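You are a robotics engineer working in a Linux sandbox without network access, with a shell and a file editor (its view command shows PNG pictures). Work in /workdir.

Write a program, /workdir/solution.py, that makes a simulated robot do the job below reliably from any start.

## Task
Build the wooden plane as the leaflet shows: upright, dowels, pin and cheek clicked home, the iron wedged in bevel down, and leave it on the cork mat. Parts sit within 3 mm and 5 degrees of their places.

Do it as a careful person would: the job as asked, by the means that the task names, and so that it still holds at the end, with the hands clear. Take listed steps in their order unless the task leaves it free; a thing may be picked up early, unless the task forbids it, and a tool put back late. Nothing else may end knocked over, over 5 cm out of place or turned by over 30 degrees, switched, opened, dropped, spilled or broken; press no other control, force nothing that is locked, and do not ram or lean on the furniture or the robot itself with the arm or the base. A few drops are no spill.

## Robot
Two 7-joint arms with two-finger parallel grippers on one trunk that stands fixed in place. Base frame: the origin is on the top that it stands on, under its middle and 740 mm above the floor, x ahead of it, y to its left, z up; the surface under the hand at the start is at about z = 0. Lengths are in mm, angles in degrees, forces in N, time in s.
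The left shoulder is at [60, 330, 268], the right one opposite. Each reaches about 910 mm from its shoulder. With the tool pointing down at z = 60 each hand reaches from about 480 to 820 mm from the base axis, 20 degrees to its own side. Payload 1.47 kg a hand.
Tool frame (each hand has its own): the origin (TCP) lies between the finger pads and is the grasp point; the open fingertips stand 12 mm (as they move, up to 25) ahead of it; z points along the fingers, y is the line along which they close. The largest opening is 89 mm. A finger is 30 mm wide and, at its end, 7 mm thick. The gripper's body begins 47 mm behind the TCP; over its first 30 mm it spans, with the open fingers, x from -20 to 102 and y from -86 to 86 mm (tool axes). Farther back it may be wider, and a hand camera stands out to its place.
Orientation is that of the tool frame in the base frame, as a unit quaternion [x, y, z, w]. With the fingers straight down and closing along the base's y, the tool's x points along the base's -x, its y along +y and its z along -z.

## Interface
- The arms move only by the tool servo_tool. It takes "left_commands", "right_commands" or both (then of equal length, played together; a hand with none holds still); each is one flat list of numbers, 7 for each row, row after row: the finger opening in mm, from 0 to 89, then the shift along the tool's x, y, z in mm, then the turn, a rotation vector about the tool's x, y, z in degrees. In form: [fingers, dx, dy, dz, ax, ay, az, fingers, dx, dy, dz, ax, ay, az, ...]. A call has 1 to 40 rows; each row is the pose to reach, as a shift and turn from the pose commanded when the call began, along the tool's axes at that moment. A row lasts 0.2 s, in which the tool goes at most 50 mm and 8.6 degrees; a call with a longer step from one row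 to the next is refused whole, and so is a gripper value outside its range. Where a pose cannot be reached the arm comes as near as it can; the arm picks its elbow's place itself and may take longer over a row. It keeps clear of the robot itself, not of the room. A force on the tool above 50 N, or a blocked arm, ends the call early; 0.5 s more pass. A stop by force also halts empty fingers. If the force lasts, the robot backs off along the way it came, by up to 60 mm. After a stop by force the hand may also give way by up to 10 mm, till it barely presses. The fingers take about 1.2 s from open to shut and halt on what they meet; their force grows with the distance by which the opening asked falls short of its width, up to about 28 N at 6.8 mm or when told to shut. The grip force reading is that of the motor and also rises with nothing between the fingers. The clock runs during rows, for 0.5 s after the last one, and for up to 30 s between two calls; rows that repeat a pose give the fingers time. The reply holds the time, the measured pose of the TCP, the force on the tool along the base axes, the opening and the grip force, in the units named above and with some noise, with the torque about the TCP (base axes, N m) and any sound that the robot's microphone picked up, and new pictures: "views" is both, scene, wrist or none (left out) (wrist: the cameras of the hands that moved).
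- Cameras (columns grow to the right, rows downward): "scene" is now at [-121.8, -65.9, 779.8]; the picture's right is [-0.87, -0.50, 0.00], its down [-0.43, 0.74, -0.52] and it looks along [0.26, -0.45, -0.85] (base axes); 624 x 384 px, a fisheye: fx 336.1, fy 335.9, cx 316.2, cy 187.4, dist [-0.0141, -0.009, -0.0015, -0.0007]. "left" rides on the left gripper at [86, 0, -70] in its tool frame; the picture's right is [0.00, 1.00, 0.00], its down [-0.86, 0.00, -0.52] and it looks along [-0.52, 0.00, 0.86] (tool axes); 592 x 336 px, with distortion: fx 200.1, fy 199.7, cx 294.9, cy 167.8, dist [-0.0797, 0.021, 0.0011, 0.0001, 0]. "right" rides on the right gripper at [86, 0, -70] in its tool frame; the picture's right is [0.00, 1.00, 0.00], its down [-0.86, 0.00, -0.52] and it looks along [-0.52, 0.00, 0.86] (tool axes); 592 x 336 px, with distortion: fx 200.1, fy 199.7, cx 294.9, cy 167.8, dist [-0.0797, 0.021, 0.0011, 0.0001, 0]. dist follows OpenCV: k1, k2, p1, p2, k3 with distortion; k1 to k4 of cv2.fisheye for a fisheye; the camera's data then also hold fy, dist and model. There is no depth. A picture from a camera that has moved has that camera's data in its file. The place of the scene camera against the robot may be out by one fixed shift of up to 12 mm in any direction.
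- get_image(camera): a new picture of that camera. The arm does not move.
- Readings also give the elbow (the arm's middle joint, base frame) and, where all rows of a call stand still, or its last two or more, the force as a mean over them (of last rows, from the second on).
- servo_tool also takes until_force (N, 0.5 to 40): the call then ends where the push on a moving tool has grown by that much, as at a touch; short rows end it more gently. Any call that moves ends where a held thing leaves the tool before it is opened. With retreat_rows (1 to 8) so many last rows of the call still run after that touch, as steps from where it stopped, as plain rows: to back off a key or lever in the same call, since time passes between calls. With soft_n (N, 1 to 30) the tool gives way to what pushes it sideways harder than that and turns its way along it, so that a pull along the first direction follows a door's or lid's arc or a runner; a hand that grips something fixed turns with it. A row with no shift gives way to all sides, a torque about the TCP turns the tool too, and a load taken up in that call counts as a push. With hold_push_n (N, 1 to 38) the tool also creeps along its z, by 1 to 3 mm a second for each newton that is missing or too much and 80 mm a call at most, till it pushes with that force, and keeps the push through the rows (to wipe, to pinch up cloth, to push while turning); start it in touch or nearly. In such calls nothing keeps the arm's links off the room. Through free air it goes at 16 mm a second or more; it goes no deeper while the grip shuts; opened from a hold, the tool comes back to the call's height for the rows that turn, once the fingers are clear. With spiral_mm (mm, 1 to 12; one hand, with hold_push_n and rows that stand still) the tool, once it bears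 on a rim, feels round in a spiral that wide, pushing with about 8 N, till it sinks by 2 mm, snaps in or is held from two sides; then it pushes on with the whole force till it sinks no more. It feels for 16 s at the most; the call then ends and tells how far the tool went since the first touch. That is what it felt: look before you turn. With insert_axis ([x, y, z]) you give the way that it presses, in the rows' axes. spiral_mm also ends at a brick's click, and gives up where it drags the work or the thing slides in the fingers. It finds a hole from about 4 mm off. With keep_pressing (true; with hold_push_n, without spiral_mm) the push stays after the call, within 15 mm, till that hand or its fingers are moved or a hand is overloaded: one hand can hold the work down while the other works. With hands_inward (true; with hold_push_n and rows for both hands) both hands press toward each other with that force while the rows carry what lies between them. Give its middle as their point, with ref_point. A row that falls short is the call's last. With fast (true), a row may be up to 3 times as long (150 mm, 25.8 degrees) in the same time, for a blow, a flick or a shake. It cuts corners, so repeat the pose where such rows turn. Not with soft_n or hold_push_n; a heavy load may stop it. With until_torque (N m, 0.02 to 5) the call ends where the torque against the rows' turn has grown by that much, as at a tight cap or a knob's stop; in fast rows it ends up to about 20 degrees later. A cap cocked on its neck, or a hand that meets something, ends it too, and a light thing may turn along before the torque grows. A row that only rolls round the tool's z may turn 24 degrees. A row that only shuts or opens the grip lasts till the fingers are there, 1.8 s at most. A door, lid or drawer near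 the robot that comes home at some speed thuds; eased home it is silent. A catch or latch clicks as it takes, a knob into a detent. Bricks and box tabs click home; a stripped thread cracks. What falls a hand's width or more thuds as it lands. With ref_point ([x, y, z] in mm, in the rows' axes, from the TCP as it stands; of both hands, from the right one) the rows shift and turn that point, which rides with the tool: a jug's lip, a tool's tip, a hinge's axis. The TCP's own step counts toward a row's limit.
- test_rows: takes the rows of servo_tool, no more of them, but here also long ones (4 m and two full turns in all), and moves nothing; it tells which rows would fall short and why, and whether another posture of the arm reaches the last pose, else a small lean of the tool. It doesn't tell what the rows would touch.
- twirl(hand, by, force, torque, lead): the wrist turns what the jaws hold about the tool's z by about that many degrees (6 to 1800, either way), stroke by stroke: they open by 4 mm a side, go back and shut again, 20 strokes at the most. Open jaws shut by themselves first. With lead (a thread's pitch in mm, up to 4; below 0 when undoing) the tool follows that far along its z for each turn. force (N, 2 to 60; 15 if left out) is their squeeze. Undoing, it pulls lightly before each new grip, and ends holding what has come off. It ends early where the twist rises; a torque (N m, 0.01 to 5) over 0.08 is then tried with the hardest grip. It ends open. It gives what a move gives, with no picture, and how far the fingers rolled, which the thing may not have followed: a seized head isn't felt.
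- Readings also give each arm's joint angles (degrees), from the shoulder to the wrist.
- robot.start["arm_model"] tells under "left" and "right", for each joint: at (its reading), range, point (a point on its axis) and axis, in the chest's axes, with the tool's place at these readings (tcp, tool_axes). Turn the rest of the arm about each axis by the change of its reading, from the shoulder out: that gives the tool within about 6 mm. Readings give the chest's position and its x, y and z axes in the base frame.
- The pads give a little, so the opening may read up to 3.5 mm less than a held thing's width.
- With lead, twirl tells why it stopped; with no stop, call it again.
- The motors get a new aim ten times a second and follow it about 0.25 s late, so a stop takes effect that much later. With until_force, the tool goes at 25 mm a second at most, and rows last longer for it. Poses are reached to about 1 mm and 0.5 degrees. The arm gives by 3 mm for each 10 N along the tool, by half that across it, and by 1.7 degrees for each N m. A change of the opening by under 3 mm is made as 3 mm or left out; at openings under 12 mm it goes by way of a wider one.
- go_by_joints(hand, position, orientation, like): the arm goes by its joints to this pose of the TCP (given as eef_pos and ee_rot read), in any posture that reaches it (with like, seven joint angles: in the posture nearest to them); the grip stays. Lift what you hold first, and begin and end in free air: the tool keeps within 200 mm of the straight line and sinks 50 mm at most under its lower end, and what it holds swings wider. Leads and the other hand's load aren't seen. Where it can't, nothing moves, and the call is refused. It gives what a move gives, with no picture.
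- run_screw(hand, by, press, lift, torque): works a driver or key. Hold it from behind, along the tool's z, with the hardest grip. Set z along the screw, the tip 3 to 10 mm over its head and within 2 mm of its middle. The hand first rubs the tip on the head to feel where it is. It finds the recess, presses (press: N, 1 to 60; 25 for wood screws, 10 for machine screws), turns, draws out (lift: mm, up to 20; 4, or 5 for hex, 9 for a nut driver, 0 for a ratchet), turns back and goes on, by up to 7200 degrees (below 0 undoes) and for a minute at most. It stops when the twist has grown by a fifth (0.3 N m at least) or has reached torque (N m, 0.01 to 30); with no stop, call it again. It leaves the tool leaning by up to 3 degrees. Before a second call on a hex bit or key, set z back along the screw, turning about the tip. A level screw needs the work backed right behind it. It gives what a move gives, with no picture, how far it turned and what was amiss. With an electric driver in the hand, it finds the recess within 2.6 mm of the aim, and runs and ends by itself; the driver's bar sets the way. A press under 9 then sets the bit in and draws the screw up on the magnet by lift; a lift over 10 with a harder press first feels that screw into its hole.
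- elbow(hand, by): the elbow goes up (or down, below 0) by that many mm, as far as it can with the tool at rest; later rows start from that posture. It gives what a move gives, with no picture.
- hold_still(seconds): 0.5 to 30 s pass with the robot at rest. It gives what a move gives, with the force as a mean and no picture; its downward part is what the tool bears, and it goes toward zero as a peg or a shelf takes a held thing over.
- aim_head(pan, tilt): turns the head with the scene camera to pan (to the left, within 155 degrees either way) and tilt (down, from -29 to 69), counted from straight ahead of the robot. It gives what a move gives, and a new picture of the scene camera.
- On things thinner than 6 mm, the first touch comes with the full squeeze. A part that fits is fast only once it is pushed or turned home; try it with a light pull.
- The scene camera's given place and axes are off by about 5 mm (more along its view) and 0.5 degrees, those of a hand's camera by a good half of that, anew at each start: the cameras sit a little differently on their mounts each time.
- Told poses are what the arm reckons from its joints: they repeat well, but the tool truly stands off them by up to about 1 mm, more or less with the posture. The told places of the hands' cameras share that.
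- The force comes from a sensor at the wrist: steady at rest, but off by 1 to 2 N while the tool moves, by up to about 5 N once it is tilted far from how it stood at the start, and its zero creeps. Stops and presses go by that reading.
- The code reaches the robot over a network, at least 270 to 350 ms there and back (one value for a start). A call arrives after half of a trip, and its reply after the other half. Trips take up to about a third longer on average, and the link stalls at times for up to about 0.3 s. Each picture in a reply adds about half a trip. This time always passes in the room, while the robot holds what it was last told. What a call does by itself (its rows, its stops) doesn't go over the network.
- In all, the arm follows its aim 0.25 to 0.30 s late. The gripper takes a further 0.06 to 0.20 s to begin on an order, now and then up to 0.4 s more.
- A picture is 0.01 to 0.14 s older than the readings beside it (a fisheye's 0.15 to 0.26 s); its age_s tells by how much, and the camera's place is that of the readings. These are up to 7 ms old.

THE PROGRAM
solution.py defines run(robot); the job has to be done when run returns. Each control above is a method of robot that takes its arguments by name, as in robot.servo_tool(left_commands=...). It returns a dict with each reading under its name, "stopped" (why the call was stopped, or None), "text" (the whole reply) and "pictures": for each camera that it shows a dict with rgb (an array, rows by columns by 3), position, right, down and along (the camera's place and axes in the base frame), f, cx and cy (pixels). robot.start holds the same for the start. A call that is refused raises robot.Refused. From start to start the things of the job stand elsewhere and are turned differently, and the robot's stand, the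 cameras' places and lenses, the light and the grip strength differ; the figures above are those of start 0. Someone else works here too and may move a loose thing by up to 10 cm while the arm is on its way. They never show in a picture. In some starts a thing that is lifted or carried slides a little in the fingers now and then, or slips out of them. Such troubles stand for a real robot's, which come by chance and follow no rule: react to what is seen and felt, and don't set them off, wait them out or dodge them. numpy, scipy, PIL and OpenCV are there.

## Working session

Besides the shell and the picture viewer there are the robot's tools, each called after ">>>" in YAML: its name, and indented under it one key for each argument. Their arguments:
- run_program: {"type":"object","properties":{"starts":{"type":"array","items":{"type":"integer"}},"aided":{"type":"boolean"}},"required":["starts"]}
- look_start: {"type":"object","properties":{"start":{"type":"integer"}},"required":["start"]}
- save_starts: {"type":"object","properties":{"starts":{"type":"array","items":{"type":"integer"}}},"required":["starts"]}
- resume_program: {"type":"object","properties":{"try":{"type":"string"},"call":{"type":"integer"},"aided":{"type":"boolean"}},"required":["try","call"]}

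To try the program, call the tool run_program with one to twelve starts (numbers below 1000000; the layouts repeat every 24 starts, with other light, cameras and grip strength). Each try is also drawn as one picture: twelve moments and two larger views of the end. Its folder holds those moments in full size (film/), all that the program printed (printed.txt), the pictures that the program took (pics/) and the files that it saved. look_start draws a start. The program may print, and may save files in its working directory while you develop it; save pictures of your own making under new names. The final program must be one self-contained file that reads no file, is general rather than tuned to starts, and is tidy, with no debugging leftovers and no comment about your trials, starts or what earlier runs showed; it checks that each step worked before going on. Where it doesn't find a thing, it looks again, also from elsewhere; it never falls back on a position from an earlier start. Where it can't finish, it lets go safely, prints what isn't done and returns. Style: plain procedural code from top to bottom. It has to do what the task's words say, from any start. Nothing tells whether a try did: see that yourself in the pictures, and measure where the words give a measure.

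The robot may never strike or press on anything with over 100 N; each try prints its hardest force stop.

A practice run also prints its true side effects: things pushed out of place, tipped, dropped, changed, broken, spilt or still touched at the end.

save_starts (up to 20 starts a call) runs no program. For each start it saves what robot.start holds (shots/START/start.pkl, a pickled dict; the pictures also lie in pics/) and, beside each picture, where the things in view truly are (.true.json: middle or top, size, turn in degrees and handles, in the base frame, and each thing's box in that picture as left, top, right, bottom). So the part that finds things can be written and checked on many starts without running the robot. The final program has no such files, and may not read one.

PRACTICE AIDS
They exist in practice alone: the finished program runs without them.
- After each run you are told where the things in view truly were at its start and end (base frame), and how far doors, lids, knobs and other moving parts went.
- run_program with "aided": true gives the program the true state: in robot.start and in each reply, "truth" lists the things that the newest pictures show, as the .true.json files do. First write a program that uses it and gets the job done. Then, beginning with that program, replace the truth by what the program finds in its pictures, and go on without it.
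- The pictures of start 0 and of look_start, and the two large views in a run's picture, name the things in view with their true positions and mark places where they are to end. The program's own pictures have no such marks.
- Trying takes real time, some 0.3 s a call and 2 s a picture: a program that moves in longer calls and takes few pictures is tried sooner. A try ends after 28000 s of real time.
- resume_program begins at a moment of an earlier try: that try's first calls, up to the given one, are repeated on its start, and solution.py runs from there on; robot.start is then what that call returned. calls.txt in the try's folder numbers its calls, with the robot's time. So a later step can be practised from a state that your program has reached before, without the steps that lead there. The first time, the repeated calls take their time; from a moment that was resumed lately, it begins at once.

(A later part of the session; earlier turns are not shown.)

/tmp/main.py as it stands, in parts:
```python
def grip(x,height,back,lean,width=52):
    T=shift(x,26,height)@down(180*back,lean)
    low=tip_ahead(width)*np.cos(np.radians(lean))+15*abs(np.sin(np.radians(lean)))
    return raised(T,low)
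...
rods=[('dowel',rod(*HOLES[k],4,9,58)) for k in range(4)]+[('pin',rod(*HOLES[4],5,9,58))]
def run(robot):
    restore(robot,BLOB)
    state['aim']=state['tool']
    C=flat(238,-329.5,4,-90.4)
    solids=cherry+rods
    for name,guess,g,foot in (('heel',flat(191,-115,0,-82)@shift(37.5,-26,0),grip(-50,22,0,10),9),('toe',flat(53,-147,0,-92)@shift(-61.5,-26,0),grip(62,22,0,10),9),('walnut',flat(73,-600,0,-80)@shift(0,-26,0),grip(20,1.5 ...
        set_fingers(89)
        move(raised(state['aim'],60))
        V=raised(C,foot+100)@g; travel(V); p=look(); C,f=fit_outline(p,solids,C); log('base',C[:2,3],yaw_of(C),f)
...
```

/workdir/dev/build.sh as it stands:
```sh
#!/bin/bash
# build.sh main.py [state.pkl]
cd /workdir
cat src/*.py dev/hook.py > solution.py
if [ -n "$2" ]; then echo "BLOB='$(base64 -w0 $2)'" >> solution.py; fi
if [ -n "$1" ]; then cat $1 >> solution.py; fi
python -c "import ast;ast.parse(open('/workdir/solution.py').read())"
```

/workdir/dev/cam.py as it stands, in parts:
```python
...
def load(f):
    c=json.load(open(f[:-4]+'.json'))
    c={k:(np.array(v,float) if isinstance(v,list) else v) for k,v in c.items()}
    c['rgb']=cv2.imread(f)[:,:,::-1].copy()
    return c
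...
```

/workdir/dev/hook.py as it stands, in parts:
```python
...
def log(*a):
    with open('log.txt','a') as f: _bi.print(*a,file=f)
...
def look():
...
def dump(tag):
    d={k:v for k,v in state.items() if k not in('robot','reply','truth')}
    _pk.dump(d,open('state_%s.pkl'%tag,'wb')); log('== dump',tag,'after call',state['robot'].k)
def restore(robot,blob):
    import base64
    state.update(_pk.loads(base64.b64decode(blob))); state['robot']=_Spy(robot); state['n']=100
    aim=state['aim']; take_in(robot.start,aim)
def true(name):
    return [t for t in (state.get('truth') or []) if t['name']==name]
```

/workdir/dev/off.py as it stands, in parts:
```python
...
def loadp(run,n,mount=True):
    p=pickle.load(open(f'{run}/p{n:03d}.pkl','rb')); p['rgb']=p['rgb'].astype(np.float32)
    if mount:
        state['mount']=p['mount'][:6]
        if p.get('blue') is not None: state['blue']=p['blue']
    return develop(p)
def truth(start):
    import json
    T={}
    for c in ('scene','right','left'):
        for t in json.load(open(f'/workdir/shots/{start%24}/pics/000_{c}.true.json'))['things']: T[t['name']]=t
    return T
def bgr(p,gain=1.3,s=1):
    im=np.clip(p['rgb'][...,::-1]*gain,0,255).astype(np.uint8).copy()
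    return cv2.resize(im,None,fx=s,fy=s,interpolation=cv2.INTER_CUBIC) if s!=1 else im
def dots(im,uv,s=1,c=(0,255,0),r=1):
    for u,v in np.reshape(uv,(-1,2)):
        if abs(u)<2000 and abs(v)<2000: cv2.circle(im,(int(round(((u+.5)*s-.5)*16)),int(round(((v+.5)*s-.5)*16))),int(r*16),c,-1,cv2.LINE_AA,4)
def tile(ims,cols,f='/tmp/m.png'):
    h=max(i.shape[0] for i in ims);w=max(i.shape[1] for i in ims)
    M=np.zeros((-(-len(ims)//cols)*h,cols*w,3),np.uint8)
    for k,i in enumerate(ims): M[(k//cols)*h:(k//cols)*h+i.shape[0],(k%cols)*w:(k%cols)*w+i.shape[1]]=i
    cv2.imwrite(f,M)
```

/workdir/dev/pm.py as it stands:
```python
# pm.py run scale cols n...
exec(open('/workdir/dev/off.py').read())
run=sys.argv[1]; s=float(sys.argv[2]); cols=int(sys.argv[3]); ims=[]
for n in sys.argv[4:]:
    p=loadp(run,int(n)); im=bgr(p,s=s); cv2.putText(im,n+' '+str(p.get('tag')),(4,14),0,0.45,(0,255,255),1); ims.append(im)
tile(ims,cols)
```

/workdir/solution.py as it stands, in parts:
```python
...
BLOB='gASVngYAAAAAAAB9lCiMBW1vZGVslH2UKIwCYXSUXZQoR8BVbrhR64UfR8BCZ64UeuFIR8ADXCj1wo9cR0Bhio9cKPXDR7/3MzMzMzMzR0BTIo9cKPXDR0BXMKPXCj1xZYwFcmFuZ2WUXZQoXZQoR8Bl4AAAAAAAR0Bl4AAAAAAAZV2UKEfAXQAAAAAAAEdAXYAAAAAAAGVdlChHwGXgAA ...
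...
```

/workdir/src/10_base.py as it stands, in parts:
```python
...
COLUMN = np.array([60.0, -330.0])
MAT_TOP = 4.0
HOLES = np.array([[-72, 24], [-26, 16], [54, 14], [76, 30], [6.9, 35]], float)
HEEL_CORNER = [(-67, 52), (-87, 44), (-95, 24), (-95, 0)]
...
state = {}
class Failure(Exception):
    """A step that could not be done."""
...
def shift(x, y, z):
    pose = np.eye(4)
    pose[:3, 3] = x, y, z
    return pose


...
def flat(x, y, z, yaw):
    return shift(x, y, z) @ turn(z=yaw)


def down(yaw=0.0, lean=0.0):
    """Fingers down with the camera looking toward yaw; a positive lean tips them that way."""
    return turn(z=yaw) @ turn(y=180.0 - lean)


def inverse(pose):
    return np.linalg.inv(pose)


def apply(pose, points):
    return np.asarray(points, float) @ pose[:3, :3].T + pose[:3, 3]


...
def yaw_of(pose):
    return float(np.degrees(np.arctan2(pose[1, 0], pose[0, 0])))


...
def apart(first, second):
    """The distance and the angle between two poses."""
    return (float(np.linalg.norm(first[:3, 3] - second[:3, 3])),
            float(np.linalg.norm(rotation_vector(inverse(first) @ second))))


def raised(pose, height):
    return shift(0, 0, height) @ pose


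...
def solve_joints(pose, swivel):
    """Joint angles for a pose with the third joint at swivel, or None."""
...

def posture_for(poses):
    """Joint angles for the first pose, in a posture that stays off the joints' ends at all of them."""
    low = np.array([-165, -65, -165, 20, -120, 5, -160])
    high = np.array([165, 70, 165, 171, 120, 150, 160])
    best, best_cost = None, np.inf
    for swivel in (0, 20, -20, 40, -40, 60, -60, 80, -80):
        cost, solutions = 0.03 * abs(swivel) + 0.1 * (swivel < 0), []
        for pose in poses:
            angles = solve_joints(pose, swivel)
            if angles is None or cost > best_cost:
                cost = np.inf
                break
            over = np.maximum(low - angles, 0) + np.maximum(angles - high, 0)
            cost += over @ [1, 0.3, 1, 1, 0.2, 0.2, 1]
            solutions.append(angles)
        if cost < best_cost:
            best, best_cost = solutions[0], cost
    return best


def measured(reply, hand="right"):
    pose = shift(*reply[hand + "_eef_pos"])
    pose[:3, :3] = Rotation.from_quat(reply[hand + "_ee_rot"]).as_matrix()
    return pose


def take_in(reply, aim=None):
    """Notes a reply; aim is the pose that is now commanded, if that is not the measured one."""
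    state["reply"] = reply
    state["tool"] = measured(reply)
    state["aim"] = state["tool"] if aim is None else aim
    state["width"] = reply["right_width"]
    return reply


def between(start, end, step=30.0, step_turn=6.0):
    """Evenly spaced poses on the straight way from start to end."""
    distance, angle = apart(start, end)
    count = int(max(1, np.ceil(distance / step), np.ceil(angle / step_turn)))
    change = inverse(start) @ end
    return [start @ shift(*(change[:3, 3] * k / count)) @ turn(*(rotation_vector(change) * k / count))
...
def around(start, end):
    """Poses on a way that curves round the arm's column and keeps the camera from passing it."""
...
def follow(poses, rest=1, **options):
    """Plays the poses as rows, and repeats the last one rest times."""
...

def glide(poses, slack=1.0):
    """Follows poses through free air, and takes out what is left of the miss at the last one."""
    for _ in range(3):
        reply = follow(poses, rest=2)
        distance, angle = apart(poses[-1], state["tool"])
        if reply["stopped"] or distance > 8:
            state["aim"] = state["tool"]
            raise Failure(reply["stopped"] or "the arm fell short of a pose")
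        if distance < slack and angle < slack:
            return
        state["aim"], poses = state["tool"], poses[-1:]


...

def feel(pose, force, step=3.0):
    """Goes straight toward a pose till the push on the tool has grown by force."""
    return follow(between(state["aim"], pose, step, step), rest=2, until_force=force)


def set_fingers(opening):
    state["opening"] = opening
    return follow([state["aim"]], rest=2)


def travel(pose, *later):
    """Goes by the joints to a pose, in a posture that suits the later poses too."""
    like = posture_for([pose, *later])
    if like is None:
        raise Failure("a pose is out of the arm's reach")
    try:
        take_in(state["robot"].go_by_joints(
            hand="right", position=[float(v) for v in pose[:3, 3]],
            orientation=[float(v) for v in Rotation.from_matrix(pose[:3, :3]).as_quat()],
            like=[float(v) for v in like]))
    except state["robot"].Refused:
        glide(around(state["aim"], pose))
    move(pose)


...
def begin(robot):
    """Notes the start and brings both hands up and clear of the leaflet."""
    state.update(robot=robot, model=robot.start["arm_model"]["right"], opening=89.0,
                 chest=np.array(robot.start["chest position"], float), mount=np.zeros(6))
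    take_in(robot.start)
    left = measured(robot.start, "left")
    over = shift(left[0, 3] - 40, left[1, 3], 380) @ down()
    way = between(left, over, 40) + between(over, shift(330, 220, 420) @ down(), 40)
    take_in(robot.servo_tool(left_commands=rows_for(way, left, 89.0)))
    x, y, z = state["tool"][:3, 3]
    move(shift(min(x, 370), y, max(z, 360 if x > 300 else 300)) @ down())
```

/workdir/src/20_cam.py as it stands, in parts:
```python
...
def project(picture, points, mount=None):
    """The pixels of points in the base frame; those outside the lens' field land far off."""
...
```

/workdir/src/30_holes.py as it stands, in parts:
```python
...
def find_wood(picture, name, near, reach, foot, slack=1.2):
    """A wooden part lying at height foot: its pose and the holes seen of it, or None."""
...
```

```bash
cd /workdir && grep -v -e look -e set_fingers runs/016_start2/log.txt | cut -c1-230
```

```text
2 move  t278 [267.8, -338.7, 184.8] F [-0.4, -0.4, -0.1] w 88.8 q -7 -56 18 165 0 70 -86  
3 travel  t280 [264.3, -279.6, 159.0] F [-0.2, -0.4, 0.1] w 88.8 q 23 -49 0 167 -10 67 -61  
4 move<travel  t282 [264.4, -279.9, 159.1] F [-0.2, -0.6, 0.2] w 88.8 q 23 -50 0 167 -10 66 -62  
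base [ 237.63 -329.18] -90.40808919900815 0.6540084388185654
6 travel  t284 [189.2, -102.2, 156.4] F [-0.1, -0.3, 0.1] w 88.8 q 63 -30 1 155 -5 62 -30  
7 move<travel  t286 [189.2, -102.5, 156.2] F [-0.1, -0.4, -0.1] w 88.8 q 63 -30 1 155 -5 62 -30  
heel [ 169.18 -156.69] -82.54650617554053 2
10 move  t290 [188.6, -104.7, 75.5] F [-0.2, -0.3, 0.2] w 68.0 q 62 -18 2 162 -6 44 -28  
11 move  t292 [188.4, -103.0, 76.6] F [-0.2, -0.5, 0.0] w 68.0 q 62 -18 2 162 -6 44 -27  
12 feel {'until_force': 8} t294 [188.5, -102.9, 46.3] F [-0.2, -0.4, 0.2] w 68.0 q 61 -12 2 163 -8 37 -26  
offset [-1.03  0.16  0.31]
15 move  t299 [188.7, -103.2, 126.7] F [-0.2, -0.3, -1.3] w 52.1 q 62 -26 2 158 -5 56 -29  
16   t302 [263.0, -277.8, 128.6] F [-0.1, -0.3, -1.2] w 52.1 q 38 -47 -16 170 -23 63 -49  
17   t304 [263.8, -278.7, 128.0] F [-0.1, -0.4, -1.0] w 52.1 q 38 -48 -17 170 -24 63 -50  
18 move  t306 [263.9, -278.5, 110.5] F [0.0, -0.5, -0.9] w 52.1 q 37 -45 -18 172 -25 59 -49  
19 move  t307 [264.2, -278.5, 111.5] F [-0.2, -0.4, -1.1] w 52.1 q 38 -45 -17 172 -25 59 -48  
21 feel {'until_force': 6} t311 [264.0, -278.3, 100.8] F [-0.2, -0.4, -1.2] w 52.1 q 37 -43 -17 173 -26 56 -48  
22 feel {'until_force': 8} t315 [264.8, -278.7, 59.5] F [-0.7, -0.4, 0.9] w 52.1 q 36 -32 -19 175 -30 43 -46 stopped in row 17 : the force on the tool changed by as much as was as 
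end 0.41978411152145156
25 move  t320 [263.8, -278.5, 129.2] F [-0.1, -0.4, 0.0] w 68.3 q 38 -48 -16 170 -23 63 -50  
[('cherry plane cheek', [265.0, -329.0, 9.0], -90.0, 0), ('heel block', [265.0, -292.0, 33.0], -90.0, 0), ('toe block', [53.0, -147.0, 20.0], -92.0, 0), ('walnut plane cheek', [73.0, -600.0, 5.0], -80.0, 0)]
28 move  t324 [263.9, -278.2, 188.6] F [-0.3, -0.4, 0.0] w 88.8 q 39 -52 -13 162 -19 76 -52  
29 travel  t326 [263.1, -391.2, 159.1] F [0.0, -0.3, -0.1] w 88.8 q -7 -56 0 171 -10 64 -92  
30 move<travel  t327 [263.3, -391.1, 159.0] F [-0.1, -0.3, 0.3] w 88.8 q -7 -56 1 170 -10 64 -91  
base [ 237.83 -329.13] -90.4384355643026 0.660759493670886
32 travel  t330 [52.9, -147.8, 156.0] F [-0.2, -0.2, 0.1] w 88.8 q 47 -63 40 164 31 84 -29  
33 move<travel  t332 [53.2, -147.7, 156.0] F [-0.1, -0.3, 0.0] w 88.8 q 47 -63 40 164 31 84 -29  
toe [ 27.25 -85.88] -91.3482492602062 2
36 move  t337 [51.5, -147.8, 76.0] F [-0.3, -0.2, 0.1] w 68.0 q 60 -45 40 173 32 59 -20  
37 feel {'until_force': 8} t339 [51.2, -147.6, 45.9] F [-0.3, -0.3, 0.4] w 68.0 q 64 -34 37 175 30 47 -17  
offset [-1.01  0.64  0.26]
40 move  t344 [51.7, -148.5, 126.3] F [-0.1, -0.1, -0.8] w 52.1 q 64 -52 28 169 22 71 -17  
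41   t349 [263.5, -390.0, 126.7] F [-0.2, -0.3, -0.6] w 52.1 q 8 -54 -18 173 -28 62 -77  
42   t350 [263.4, -389.9, 127.7] F [-0.1, -0.3, -0.6] w 52.1 q 8 -55 -18 174 -28 62 -77  
43 move  t352 [263.4, -389.9, 110.3] F [-0.1, -0.2, -0.4] w 52.1 q 8 -52 -19 176 -30 57 -77  
44 move  t353 [263.9, -390.7, 112.1] F [-0.1, -0.3, -0.6] w 52.1 q 8 -52 -19 175 -30 58 -76  
45 move  t355 [262.9, -390.2, 110.7] F [-0.1, -0.2, -0.5] w 52.1 q 7 -52 -19 175 -30 57 -76  
47 feel {'until_force': 6} t359 [263.5, -390.8, 100.7] F [-0.1, -0.2, -0.5] w 52.1 q 7 -50 -20 176 -31 54 -76  
48 feel {'until_force': 8} t363 [263.2, -389.8, 59.3] F [0.0, -0.8, 0.9] w 52.1 q 5 -37 -21 179 -36 41 -72 stopped in row 16 : the force on the tool changed by as much as was as 
end 0.21978411152145583
51 move  t367 [264.4, -389.9, 129.2] F [-0.1, -0.1, 0.1] w 67.5 q 9 -54 -18 173 -28 62 -77  
52 move  t369 [263.0, -390.5, 128.8] F [0.0, -0.2, 0.1] w 67.5 q 8 -54 -18 173 -28 62 -77  
[('cherry plane cheek', [264.0, -329.0, 9.0], -91.0, 0), ('heel block', [265.0, -291.0, 33.0], -90.0, 0), ('toe block', [264.0, -390.0, 33.0], -90.0, 0), ('walnut plane cheek', [73.0, -600.0, 5.0], -80.0, 0)]
55 move  t373 [262.8, -390.2, 189.0] F [0.0, -0.1, 0.0] w 88.5 q 11 -59 -14 165 -23 75 -79  
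56 travel  t377 [263.5, -349.2, 180.5] F [0.1, -0.1, 0.2] w 88.5 q -25 -50 0 164 18 75 58  
57 move<travel  t378 [263.4, -349.3, 180.4] F [0.1, -0.2, 0.1] w 88.5 q -25 -50 0 164 18 75 58  
base [ 238.11 -329.16] -90.58391683518985 0.3293768545994065
59 travel  t381 [76.0, -618.8, 136.8] F [1.7, 4.1, 1.7] w 88.5 q -82 -11 -3 143 -2 67 -4  
60 move<travel  t383 [76.2, -618.8, 136.7] F [0.2, 5.5, 0.8] w 88.5 q -82 -11 -3 143 -2 67 -3  
61 move<travel  t384 [76.2, -618.8, 136.7] F [0.2, 5.6, 0.7] w 88.5 q -82 -11 -3 143 -2 67 -3  
62 move<travel  t386 [76.8, -618.9, 136.7] F [0.8, 10.0, 2.2] w 88.5 q -82 -11 -3 143 -2 67 -3  
walnut [  46.76 -604.11] -79.43021217274566 5
65 move  t390 [76.5, -620.2, 119.8] F [0.1, 0.3, 0.1] w 67.5 q -81 -10 -3 145 -2 63 -3 stopped in row 3 : the force on the tool passed its limit at 50 N (the {'stops so far': '1, the hardest at 50 N'}
```

```bash
cd /workdir && cat > /tmp/t.py <<'E'
exec(open('/workdir/dev/off.py').read())
ims=[]
for run,n in (('runs/016_start2',114),('runs/010_start4',1),('runs/010_start5',1)):
    try: p=loadp(run,n)
    except Exception as e: print(e); continue
    im=bgr(p,s=1.5)
    for y,c in ((-700,(0,255,0)),(-720,(0,255,255)),(-740,(0,0,255))):
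        dots(im,project(p,[(x,y,0) for x in range(-90,400,10)]),1.5,c)
    ims.append(im)
ims.append(cv2.resize(cv2.imread(sorted(glob.glob('runs/016_start2/film/*'))[-1]),None,fx=1,fy=1))
tile(ims,2)
E
ls runs/016_start2/film | head -30; python /tmp/t.py
```

```text
00_273s.png
01_288s.png
02_288s.png
03_304s.png
04_322s.png
05_322s.png
06_339s.png
07_339s.png
08_359s.png
09_378s.png
10_378s.png
11_390s.png
```

View /tmp/m.png

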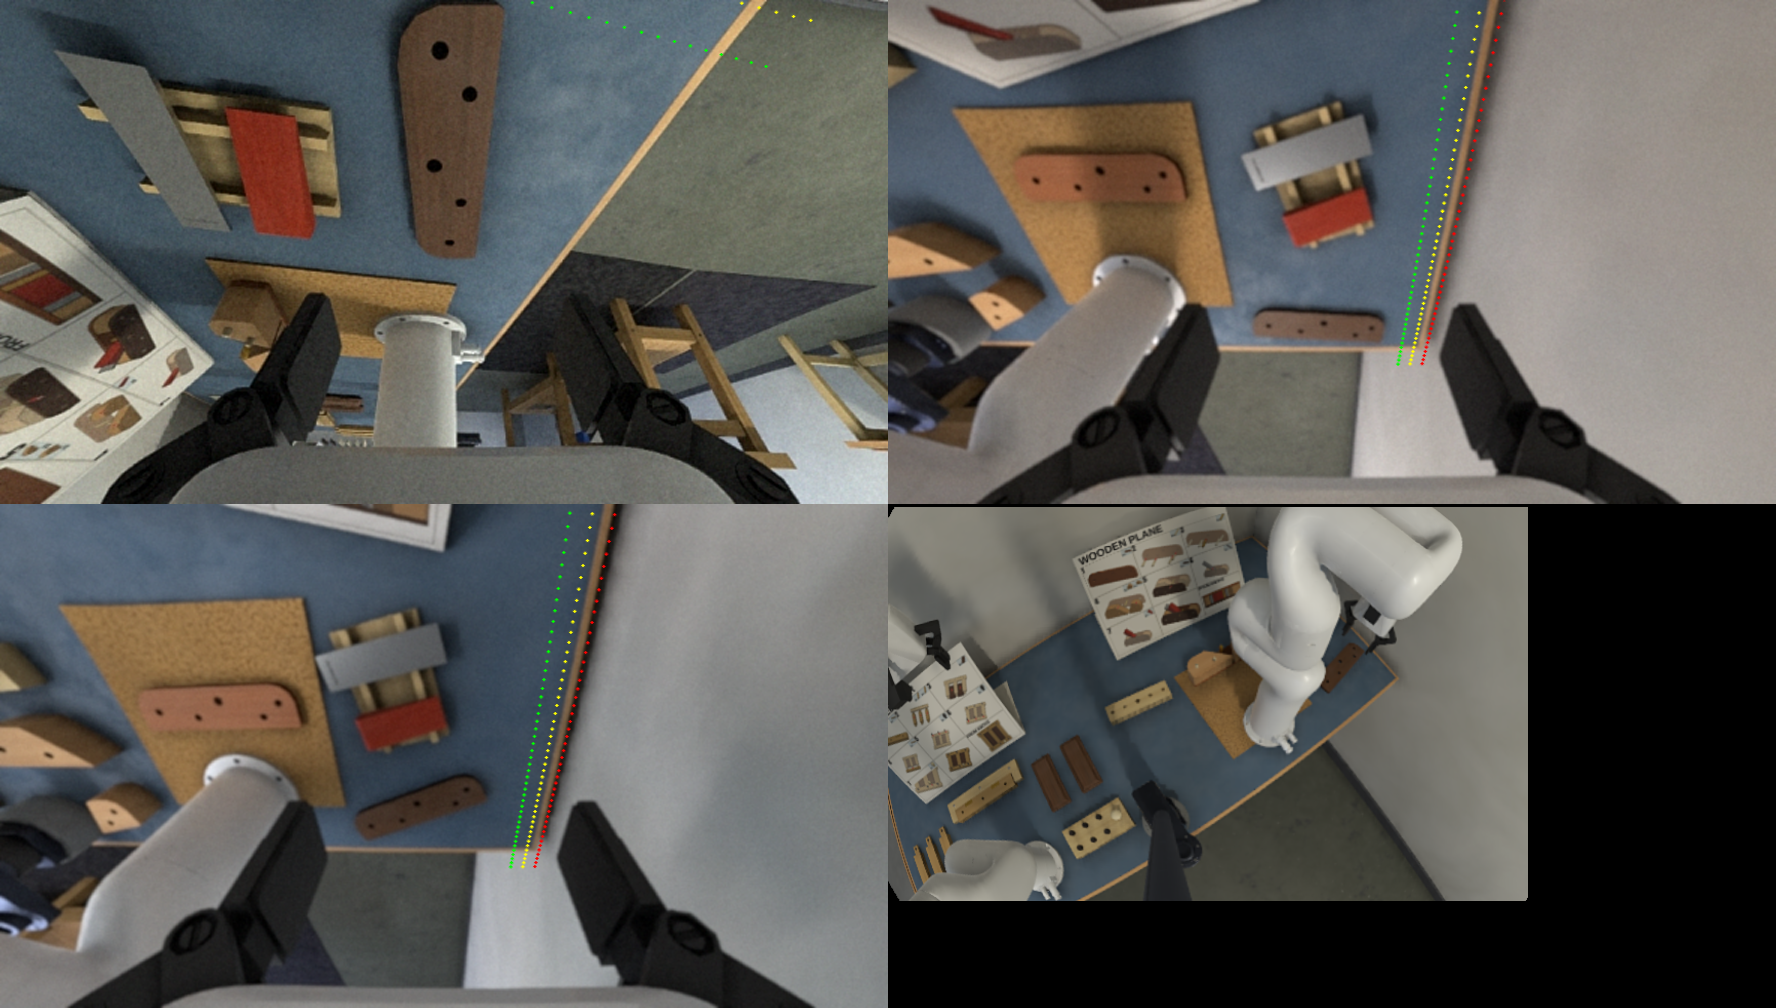

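```bash
cd /workdir && cat >> dev/off.py <<'E'
def hand_points(width):
    h=width/2
    pts=[(x,s*y,z) for s in(-1,1) for x,y,z in ((18,h+8,22),(-18,h+8,22),(20,h+42,-47),(-20,h+42,-47),(20,h+42,-77),(-20,h+42,-77),(102,25,-47),(105,25,-100),(38,55,-50),(-38,55,-50),(38,55,-130),(-38,55,-130))]
    pts+=[(46*np.cos(a),46*np.sin(a),z) for a in np.radians(np.arange(0,360,30)) for z in(-150,-220,-295)]
    return np.array(pts)
def leaf_clear(t,P):
    L=inverse(flat(t['centre'][0],t['centre'][1],0,t['yaw'])); q=apply(L,P)
    face=(np.abs(q[:,1])-96.5+0.364*q[:,2])*0.94; end=np.abs(q[:,0])-210
    return np.min(np.where((face>0)&(end>0),np.hypot(face,end),np.maximum(face,end)))
def tp(t,c=(0,0)): return flat(t['centre'][0],t['centre'][1],0,t['yaw'])@shift(-c[0],-c[1],0)
E
cat > /tmp/t.py <<'E'
exec(open('/workdir/dev/off.py').read())
S=flat(246,-330,4,-90)
for s in range(24):
    T=truth(s); L=T['wooden plane leaflet']
    out=[]
    if 'thick plane iron' in T: I=tp(T['thick plane iron'])
    elif 'ribbed rest' in T: I=tp(T['ribbed rest'])@shift(0,35,0)
    else: print(s,'-'); continue
    for lam in (45,25):
        G=I@shift(-43,0,16)@down(180,-lam)@shift(0,0,-23)
        P=apply(G,hand_points(50)); q=solve_joints(G,0)
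        out.append('lean %d: leaf %.0f J %s'%(lam,leaf_clear(L,P),None if q is None else q[[1,3,5,6]].astype(int)))
    D=tp(T['dowel block'])
    dd=min(leaf_clear(L,apply(D@shift(x,0,63)@down(0,l),hand_points(30))) for x in(-68,0,68) for l in(-15,15))
    site=min(leaf_clear(L,apply(S@shift(x,26,z)@down(y,l),hand_points(w))) for x,z,y,l,w in((-50,55,0,10,64),(62,55,0,10,64),(-40,40,0,0,64),(-50,26,180,-15,64),(55,26,0,-15,64)))
    print(s,*out,'dowel %.0f site %.0f'%(dd,site),sep=' | ')
E
python /tmp/t.py
```

```text
0 | lean 45: leaf 10 J [ -3 167  47 157] | lean 25: leaf 19 J [-14 171  27 126] | dowel 52 site 11
1 | lean 45: leaf -42 J [  6 154  48 153] | lean 25: leaf -6 J [ -1 157  29 126] | dowel 57 site 9
2 | lean 45: leaf 91 J [ -7 171  40 157] | lean 25: leaf 97 J [-12 170  17 119] | dowel 122 site 79Traceback (most recent call last):
  File "/tmp/t.py", line 4, in <module>
    T=truth(s); L=T['wooden plane leaflet']
                  ~^^^^^^^^^^^^^^^^^^^^^^^^
KeyError: 'wooden plane leaflet'
```

```bash
cd /workdir && sed -i "s/T=truth(s); L=T\['wooden plane leaflet'\]/T=truth(s); L=T.get('wooden plane leaflet')\n    if L is None: print(s,'no leaflet'); continue/" /tmp/t.py && sed -i "s/print(s,\*out,/print(s,L['centre'][:2],L['yaw'],I[:2,3].astype(int),int(yaw_of(I)),*out,/" /tmp/t.py && python /tmp/t.py
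```

```text
0 | [440.0, -332.0] | -97.0 | [ 243 -558] | -104 | lean 45: leaf 10 J [ -3 167  47 157] | lean 25: leaf 19 J [-14 171  27 126] | dowel 52 site 11
1 | [455.0, -259.0] | -100.0 | [ 313 -581] | -104 | lean 45: leaf -42 J [  6 154  48 153] | lean 25: leaf -6 J [ -1 157  29 126] | dowel 57 site 9
2 | [508.0, -321.0] | -94.0 | [ 255 -586] | -90 | lean 45: leaf 91 J [ -7 171  40 157] | lean 25: leaf 97 J [-12 170  17 119] | dowel 122 site 79
3 no leaflet
4 | [454.0, -451.0] | -77.0 | [ 246 -566] | -72 | lean 45: leaf 88 J [-19 182  32 160] | lean 25: leaf 93 J [-17 175   5 120] | dowel 7 site 1
5 no leaflet
6 | [438.0, -376.0] | -96.0 | [ 263 -583] | -99 | lean 45: leaf 2 J [ -2 165  44 156] | lean 25: leaf 9 J [ -9 167  23 123] | dowel 66 site 15
7 | [451.0, -280.0] | -83.0 | [ 277 -597] | -109 | lean 45: leaf 21 J [  4 156  48 154] | lean 25: leaf 41 J [ -3 160  28 127] | dowel 37 site 28
8 | [496.0, -277.0] | -86.0 | [ 286 -522] | -90 | lean 45: leaf 70 J [ -4 168  46 157] | lean 25: leaf 78 J [-14 172  25 124] | dowel 81 site 72
9 | [464.0, -370.0] | -96.0 | [ 234 -553] | -94 | lean 45: leaf 64 J [-10 175  44 157] | lean 25: leaf 71 J [-20 177  21 119] | dowel 89 site 39
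10 | [465.0, -246.0] | -98.0 | [ 331 -570] | -104 | lean 45: leaf -42 J [  8 151  49 153] | lean 25: leaf -6 J [  0 155  30 127] | dowel 59 site 22
11 | [475.0, -302.0] | -98.0 | [ 261 -550] | -87 | lean 45: leaf 51 J [-10 174  42 157] | lean 25: leaf 54 J [-17 175  19 119] | dowel 71 site 38
12 | [461.0, -220.0] | -77.0 | [ 225 -541] | -73 | lean 45: leaf 155 J [-75 208  28  99] | lean 25: leaf 161 J [-29 185   4 103] | dowel 58 site 45
13 | [475.0, -253.0] | -90.0 | [ 277 -573] | -111 | lean 45: leaf 20 J [  4 156  50 155] | lean 25: leaf 44 J [ -4 161  30 130] | dowel 74 site 55
14 | [448.0, -228.0] | -88.0 | [ 219 -569] | -86 | lean 45: leaf 95 J [-18 181  38 157] | lean 25: leaf 104 J [-22 179  12 113] | dowel 26 site 30
15 | [468.0, -262.0] | -87.0 | [ 233 -602] | -119 | lean 45: leaf 47 J [  4 157  49 155] | lean 25: leaf 84 J [ -5 162  30 129] | dowel 82 site 47
16 -
17 | [465.0, -400.0] | -105.0 | [ 254 -583] | -86 | lean 45: leaf 46 J [ -9 174  39 158] | lean 25: leaf 44 J [-14 172  15 118] | dowel 114 site 37
18 | [476.0, -197.0] | -87.0 | [ 266 -576] | -67 | lean 45: leaf 123 J [-15 178  31 163] | lean 25: leaf 129 J [-12 169   4 125] | dowel 96 site 58
19 | [456.0, -329.0] | -101.0 | [ 267 -596] | -93 | lean 45: leaf 5 J [ -3 167  41 156] | lean 25: leaf 10 J [ -9 167  19 121] | dowel 79 site 19
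20 | [467.0, -374.0] | -106.0 | [ 240 -545] | -69 | lean 45: leaf 73 J [-27 187  31 156] | lean 25: leaf 69 J [-23 179   4 116] | dowel 148 site 32
21 | [433.0, -317.0] | -91.0 | [ 254 -536] | -66 | lean 45: leaf 68 J [-25 186  31 157] | lean 25: leaf 65 J [-22 179   4 116] | dowel 40 site 13
22 | [451.0, -292.0] | -96.0 | [ 231 -547] | -92 | lean 45: leaf 52 J [-13 177  44 157] | lean 25: leaf 57 J [-23 179  21 117] | dowel 79 site 19
23 | [418.0, -220.0] | -87.0 | [ 278 -521] | -78 | lean 45: leaf 27 J [-12 177  42 157] | lean 25: leaf 31 J [-20 177  17 117] | dowel 27 site 2
```

```bash
cd /workdir && sed -i "s/for lam in (45,25):/for lam in (15,5):/; s/-lam)@shift(0,0,-23)/-lam)@shift(0,0,-23)/; s/I@shift(-43,0,16)/I@shift(-45,0,13)/" /tmp/t.py && python /tmp/t.py | cut -d'|' -f1,5,6; cat > /tmp/t2.py <<'E'
exec(open('/workdir/dev/off.py').read())
for s in (3,5,16):
  for c in ('scene','right','left'):
    import json
    print(s,c,[(t['name'],t.get('centre'),t['yaw']) for t in json.load(open(f'/workdir/shots/{s}/pics/000_{c}.true.json'))['things'] if 'leaf' in t['name'] or 'iron' in t['name']])
E
python /tmp/t2.py
```

```text
0 | -104 | lean 15: leaf 21 J [-15 172  20 102] 
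1 | -104 | lean 15: leaf 15 J [ -2 158  22 105] 
2 | -90 | lean 15: leaf 98 J [-12 171  13  86] 
3 no leaflet
4 | -72 | lean 15: leaf 94 J [-20 180   6  58] 
5 no leaflet
6 | -99 | lean 15: leaf 11 J [ -9 168  17  97] 
7 | -109 | lean 15: leaf 48 J [ -4 161  22 105] 
8 | -90 | lean 15: leaf 80 J [-15 172  19  99] 
9 | -94 | lean 15: leaf 72 J [-20 178  16  90] 
10 | -104 | lean 15: leaf 15 J [  0 156  24 107] 
11 | -87 | lean 15: leaf 52 J [-17 175  15  88] 
12 | -73 | lean 15: leaf 162 J [-32 188  11  51] 
13 | -111 | lean 15: leaf 53 J [ -6 163  23 110] 
14 | -86 | lean 15: leaf 108 J [-22 181  11  72] 
15 | -119 | lean 15: leaf 99 J [ -7 164  23 109] 
16 -
17 | -86 | lean 15: leaf 40 J [-13 173  11  81] 
18 | -67 | lean 15: leaf 131 J [-15 177   4  55] 
19 | -93 | lean 15: leaf 10 J [ -8 167  14  90] 
20 | -69 | lean 15: leaf 67 J [-27 186   8  50] 
21 | -66 | lean 15: leaf 63 J [-26 185   7  51] 
22 | -92 | lean 15: leaf 58 J [-22 180  16  87] 
23 | -78 | lean 15: leaf 31 J [-20 178  14  84] 
3 scene [('thick plane iron', [263.0, -568.0, 18.0], -116.0)]
3 right [('thick plane iron', [263.0, -568.0, 18.0], -116.0)]
3 left [('thick plane iron', [263.0, -568.0, 18.0], -116.0)]
5 scene [('thick plane iron', [239.0, -528.0, 18.0], -76.0)]
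5 right [('thick plane iron', [239.0, -528.0, 18.0], -76.0)]
5 left [('thick plane iron', [239.0, -528.0, 18.0], -76.0)]
16 scene [('wooden plane leaflet', [444.0, -347.0, 133.0], -85.0)]
16 right [('wooden plane leaflet', [444.0, -347.0, 133.0], -85.0)]
16 left [('wooden plane leaflet', [444.0, -347.0, 133.0], -85.0)]
```

```bash
cd /workdir && python - <<'E'
s=open('src/10_base.py').read()
a=s.index('def posture_for(');b=s.index('def measured(')
s=s[:a]+'''def posture_for(poses):
    """The strain of the posture that stays farthest off the joints' ends at these poses, and its first angles."""
    low = np.array([-165, -70, -165, 20, -120, 12, -155])
    high = np.array([165, 70, 165, 174, 120, 150, 155])
    best, least = None, np.inf
    for swivel in (0, 35, -35, 70, -70):
        strain, solutions = 0.04 * abs(swivel), []
        for pose in poses:
            angles = solve_joints(pose, swivel) if strain < least else None
            if angles is None:
                strain = np.inf
                break
            over = np.maximum(low - angles, 0) + np.maximum(angles - high, 0)
            strain += over @ [1, 0.2, 1, 1, 0.2, 0.2, 0.5] + 0.003 * abs(angles[6]) + 5 * max(angles[3] - 180, 0)
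            solutions.append(angles)
        if strain < least:
            best, least = solutions[0], strain
    return least, best


def room_around(pose, opening):
    """How far the hand and the wrist stay from the wall and the leaflet."""
    knuckle = opening / 2 + 42
    corners = [(20, knuckle, -47), (-20, knuckle, -47), (20, knuckle, -77), (-20, knuckle, -77), (102, 25, -47),
               (105, 25, -100), *[(x, 33, z) for x in (-33, 33) for z in (-150, -295)], (47, 0, -295), (-47, 0, -295)]
    points = apply(pose, [(x, side * y, z) for x, y, z in corners for side in (-1, 1)])
    room = points[:, 1] - WALL_Y
    if state["leaflet"] is not None:
        foot, half = state["leaflet"]
        x, y, z = apply(inverse(foot), points).T
        room = np.minimum(room, np.maximum(LEAFLET_SLOPE * z - y, np.abs(x) - half))
    return float(room.min())


def best_grips(grips, places, opening):
    """The grips, as tool poses in a part's frame, from the easiest on, for taking it to all these places."""
    def cost(grip):
        poses = [place @ grip for place in places]
        return sum(posture_for([pose])[0] + max(12 - room_around(pose, opening), 0) for pose in poses)

    costs = [cost(grip) + 0.3 * rank for rank, grip in enumerate(grips)]
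    return [grips[k] for k in np.argsort(costs, kind="stable")]


'''+s[b:]
s=s.replace("like = posture_for([pose, *later])\n","like = posture_for([pose, *later])[1]\n")
s=s.replace("MAT_TOP = 4.0\n","WALL_Y = -730.0\nLEAFLET_SLOPE = 0.364\nMAT_TOP = 4.0\n")
s=s.replace("mount=np.zeros(6))","mount=np.zeros(6), leaflet=None)")
a=s.index('def glide(');b=s.index('def feel(')
s=s[:a]+'''def glide(poses):
    """Follows poses through free air and makes sure that the last one is reached."""
    for _ in range(2):
        reply = follow(poses)
        distance, angle = apart(poses[-1], state["tool"])
        if reply["stopped"] or distance > 8:
            break
        if distance < 2 and angle < 2:
            return
        state["aim"], poses = state["tool"], poses[-1:]
    state["aim"] = state["tool"]
    raise Failure(reply["stopped"] or "the arm fell short of a pose")


def move(pose, step=30.0):
    glide(between(state["aim"], pose, step))


'''+s[b:]
s=s.replace('''            like=[float(v) for v in like]))
    except''','''            like=[float(v) for v in like]))
        if apart(pose, state["tool"])[0] < 2:
            state["aim"] = pose
    except''')
open('src/10_base.py','w').write(s)
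s=open('/tmp/main.py').read()
a=s.index('def run(')
s=s[:a]+'''def parts():
    log([(t['name'],t['centre'],t['yaw'],t['tilt']) for t in state['truth'] if t['name'] in('heel block','toe block','walnut plane cheek','cherry plane cheek')])
def run(robot):
    restore(robot,BLOB)
    state['aim']=state['tool']; state['leaflet']=None; state['opening']=89
    C=flat(237.9,-329.1,4,-90.45); T=raised(C,49)
    guess=flat(46.76,-604.11,0,-79.4)
    import time; t=time.time()
    g=best_grips([grip(x,1.5,1,l) for x,l in((-15,-15),(-35,-15),(-30,-5),(0,0),(20,15),(35,10))],[guess,T],66)[0]; log(g,time.time()-t)
    travel(raised(T,100)@g); look()
    G=guess@g
    travel(raised(G,110),G); p=look()
    f=find_wood(p,'walnut',apply(guess,[0,26,0]),130,0); P=f[0]; log(P[:2,3],yaw_of(P),len(f[1]))
    G=P@g; set_fingers(68); move(raised(G,30)); feel(G,8,3)
    set_fingers(40); look()
    move(raised(G,85),step=15)
    H=T@g
    glide(around(state['aim'],raised(H,30))); look(); move(raised(H,12),step=5); p=look()
    feel(raised(H,1),6,1)
    if state['tool'][2,3]-H[2,3]>6:
        follow([state['aim']]*5,hold_push_n=10,spiral_mm=3)
        H[:2,3]=state['tool'][:2,3]
    feel(raised(H,-11),30,1)
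    log('end',state['tool'][2,3]-H[2,3]); look(); parts()
    set_fingers(68); move(raised(H,70)); look(); parts()
    state['at']['cherry']=C
    dump('c')
'''
open('/tmp/main.py','w').write(s)
E
dev/build.sh /tmp/main.py runs/014_start2/state_b.pkl; sed -n '190,194p' runs/016_start2/calls.txt
```

```text
190 368.7 s servo_tool
191 369.1 s get_image
192 371.2 s servo_tool
193 372.9 s servo_tool
194 376.8 s go_by_joints
```

>>> resume_program:
  try: "016_start2"
  call: 193
  aided: true

```text
start 2: the program ran to its end; ended at 419 s after 23 calls; force stops 0; side effects: none; picture: runs/017_start2/film.png
truly, at the start (base frame, mm): cork mat top [165.0, -330.0, 4.0], turned -90.0 degrees; cherry plane cheek middle [210.0, -329.0, 9.0], turned -94.0 degrees; heel block middle [191.0, -115.0, 20.0], turned -82.0 degrees; toe block middle [53.0, -147.0, 20.0], turned -92.0 degrees; thick plane iron middle [255.0, -586.0, 18.0], turned -90.0 degrees; plane wedge middle [185.0, -586.0, 21.0], turned -90.0 degrees; plane dowel middle [288.0, -26.0, 36.0], turned -97.0 degrees; plane dowel middle [284.0, -59.0, 36.0], turned -97.0 degrees; plane dowel middle [275.0, -127.0, 36.0], turned -97.0 degrees; plane dowel middle [270.0, -160.0, 36.0], turned -97.0 degrees; brass cross pin middle [279.0, -93.0, 36.0], turned -97.0 degrees; walnut plane cheek middle [73.0, -600.0, 5.0], turned -80.0 degrees; ribbed rest middle [220.0, -586.0, 8.0], turned -90.0 degrees; dowel block middle [279.0, -93.0, 12.0], turned -97.0 degrees; wooden plane leaflet middle [508.0, -321.0, 133.0], turned -94.0 degrees; raised panel middle [225.0, 108.0, 9.0], turned -90.0 degrees
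truly, at the end (base frame, mm): cork mat top [165.0, -330.0, 4.0], turned -90.0 degrees; cherry plane cheek middle [267.0, -328.0, 9.0], turned -90.0 degrees; heel block middle [267.0, -291.0, 33.0], turned -90.0 degrees; toe block middle [266.0, -389.0, 33.0], turned -90.0 degrees; thick plane iron middle [255.0, -586.0, 18.0], turned -90.0 degrees; plane wedge middle [185.0, -586.0, 21.0], turned -90.0 degrees; plane dowel middle [265.0, -256.0, 35.0], turned -90.0 degrees; plane dowel middle [257.0, -302.0, 35.0], turned -90.0 degrees; plane dowel middle [254.0, -382.0, 35.0], turned -91.0 degrees; plane dowel middle [270.0, -404.0, 35.0], turned -91.0 degrees; brass cross pin middle [275.0, -335.0, 35.0], turned -90.0 degrees; walnut plane cheek middle [267.0, -328.0, 58.0], turned -90.0 degrees; wooden plane leaflet middle [508.0, -321.0, 133.0], turned -94.0 degrees; dowel block middle [280.0, -93.0, 12.0], turned -97.0 degrees; ribbed rest middle [220.0, -586.0, 8.0], turned -90.0 degrees; panelled door leaflet middle [479.0, 420.0, 133.0], turned -90.0 degrees
```

```bash
cd /workdir && grep -v -e look  runs/017_start2/log.txt | cut -c1-230;  python dev/pm.py runs/017_start2 1 3 101 102 103 104 106 107
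```

```text
[[  0.97  -0.     0.26 -15.  ]
 [ -0.    -1.    -0.    26.  ]
 [  0.26   0.    -0.97  26.45]
 [  0.     0.     0.     1.  ]] 0.31780076026916504
1 travel  t378 [263.4, -314.2, 179.6] F [-0.2, -0.3, 0.2] w 88.5 q 20 -53 0 165 -15 73 116  
2 move<travel  t379 [263.4, -314.3, 179.6] F [-0.2, -0.2, 0.2] w 88.5 q 20 -53 0 165 -15 73 115  
4 go_by_joints REFUSED it found no way there; nothing moved
5 travel  t385 [69.0, -584.9, 136.1] F [0.1, -0.1, 0.1] w 88.5 q -38 -86 -57 172 -66 78 36  
6 move<travel  t386 [69.3, -584.8, 136.0] F [0.1, -0.1, 0.1] w 88.5 q -38 -86 -57 172 -66 78 36  
[  46.54 -604.47] -79.55584727028854 5
8 set_fingers  t389 [69.3, -584.8, 136.0] F [0.0, -0.1, 0.2] w 67.5 q -38 -86 -57 172 -66 78 36  
9 move  t390 [69.6, -584.6, 56.7] F [-0.1, -0.3, 0.0] w 67.5 q -40 -79 -82 176 -91 67 38  
10 feel {'until_force': 8} t394 [69.1, -585.0, 26.1] F [-0.2, -0.2, 0.1] w 67.5 q -37 -75 -92 175 -102 63 41  
11 set_fingers  t396 [69.2, -585.0, 26.2] F [-0.1, -0.4, 0.3] w 52.1 q -37 -75 -92 175 -102 63 41  
13 move  t399 [68.9, -584.9, 111.0] F [-0.2, -0.1, -0.3] w 52.1 q -40 -84 -64 174 -72 74 36  
14   t403 [263.9, -314.1, 108.8] F [-0.1, -0.3, -0.2] w 52.1 q 32 -46 -17 173 -30 61 128  
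16 move  t405 [263.5, -314.7, 91.1] F [-0.1, -0.3, -0.1] w 52.1 q 32 -42 -17 174 -31 56 130  
18 feel {'until_force': 6} t410 [264.2, -314.2, 80.6] F [0.0, -0.4, 1.2] w 52.1 q 32 -40 -19 175 -33 53 131  
19 feel {'until_force': 30} t413 [266.2, -313.1, 76.1] F [-4.8, -1.7, 21.0] w 52.1 q 32 -37 -19 175 -34 51 132  {'heard': 'snap'}
end -3.346024739722097
[('cherry plane cheek', [266.0, -328.0, 8.0], -90.0, 0), ('heel block', [267.0, -291.0, 33.0], -90.0, 0), ('toe block', [266.0, -390.0, 33.0], -90.0, 0), ('walnut plane cheek', [267.0, -328.0, 58.0], -90.0, 0)]
21 set_fingers  t416 [266.4, -313.1, 76.2] F [-0.1, -0.2, 0.1] w 67.5 q 32 -38 -18 175 -34 51 132  
22 move  t418 [263.4, -314.5, 149.2] F [-0.2, -0.2, -0.1] w 67.5 q 34 -52 -15 168 -27 71 126  
[('cherry plane cheek', [267.0, -328.0, 9.0], -90.0, 0), ('heel block', [267.0, -291.0, 33.0], -90.0, 0), ('toe block', [266.0, -389.0, 33.0], -90.0, 0), ('walnut plane cheek', [267.0, -328.0, 58.0], -90.0, 0)]
== dump c after call 23
```

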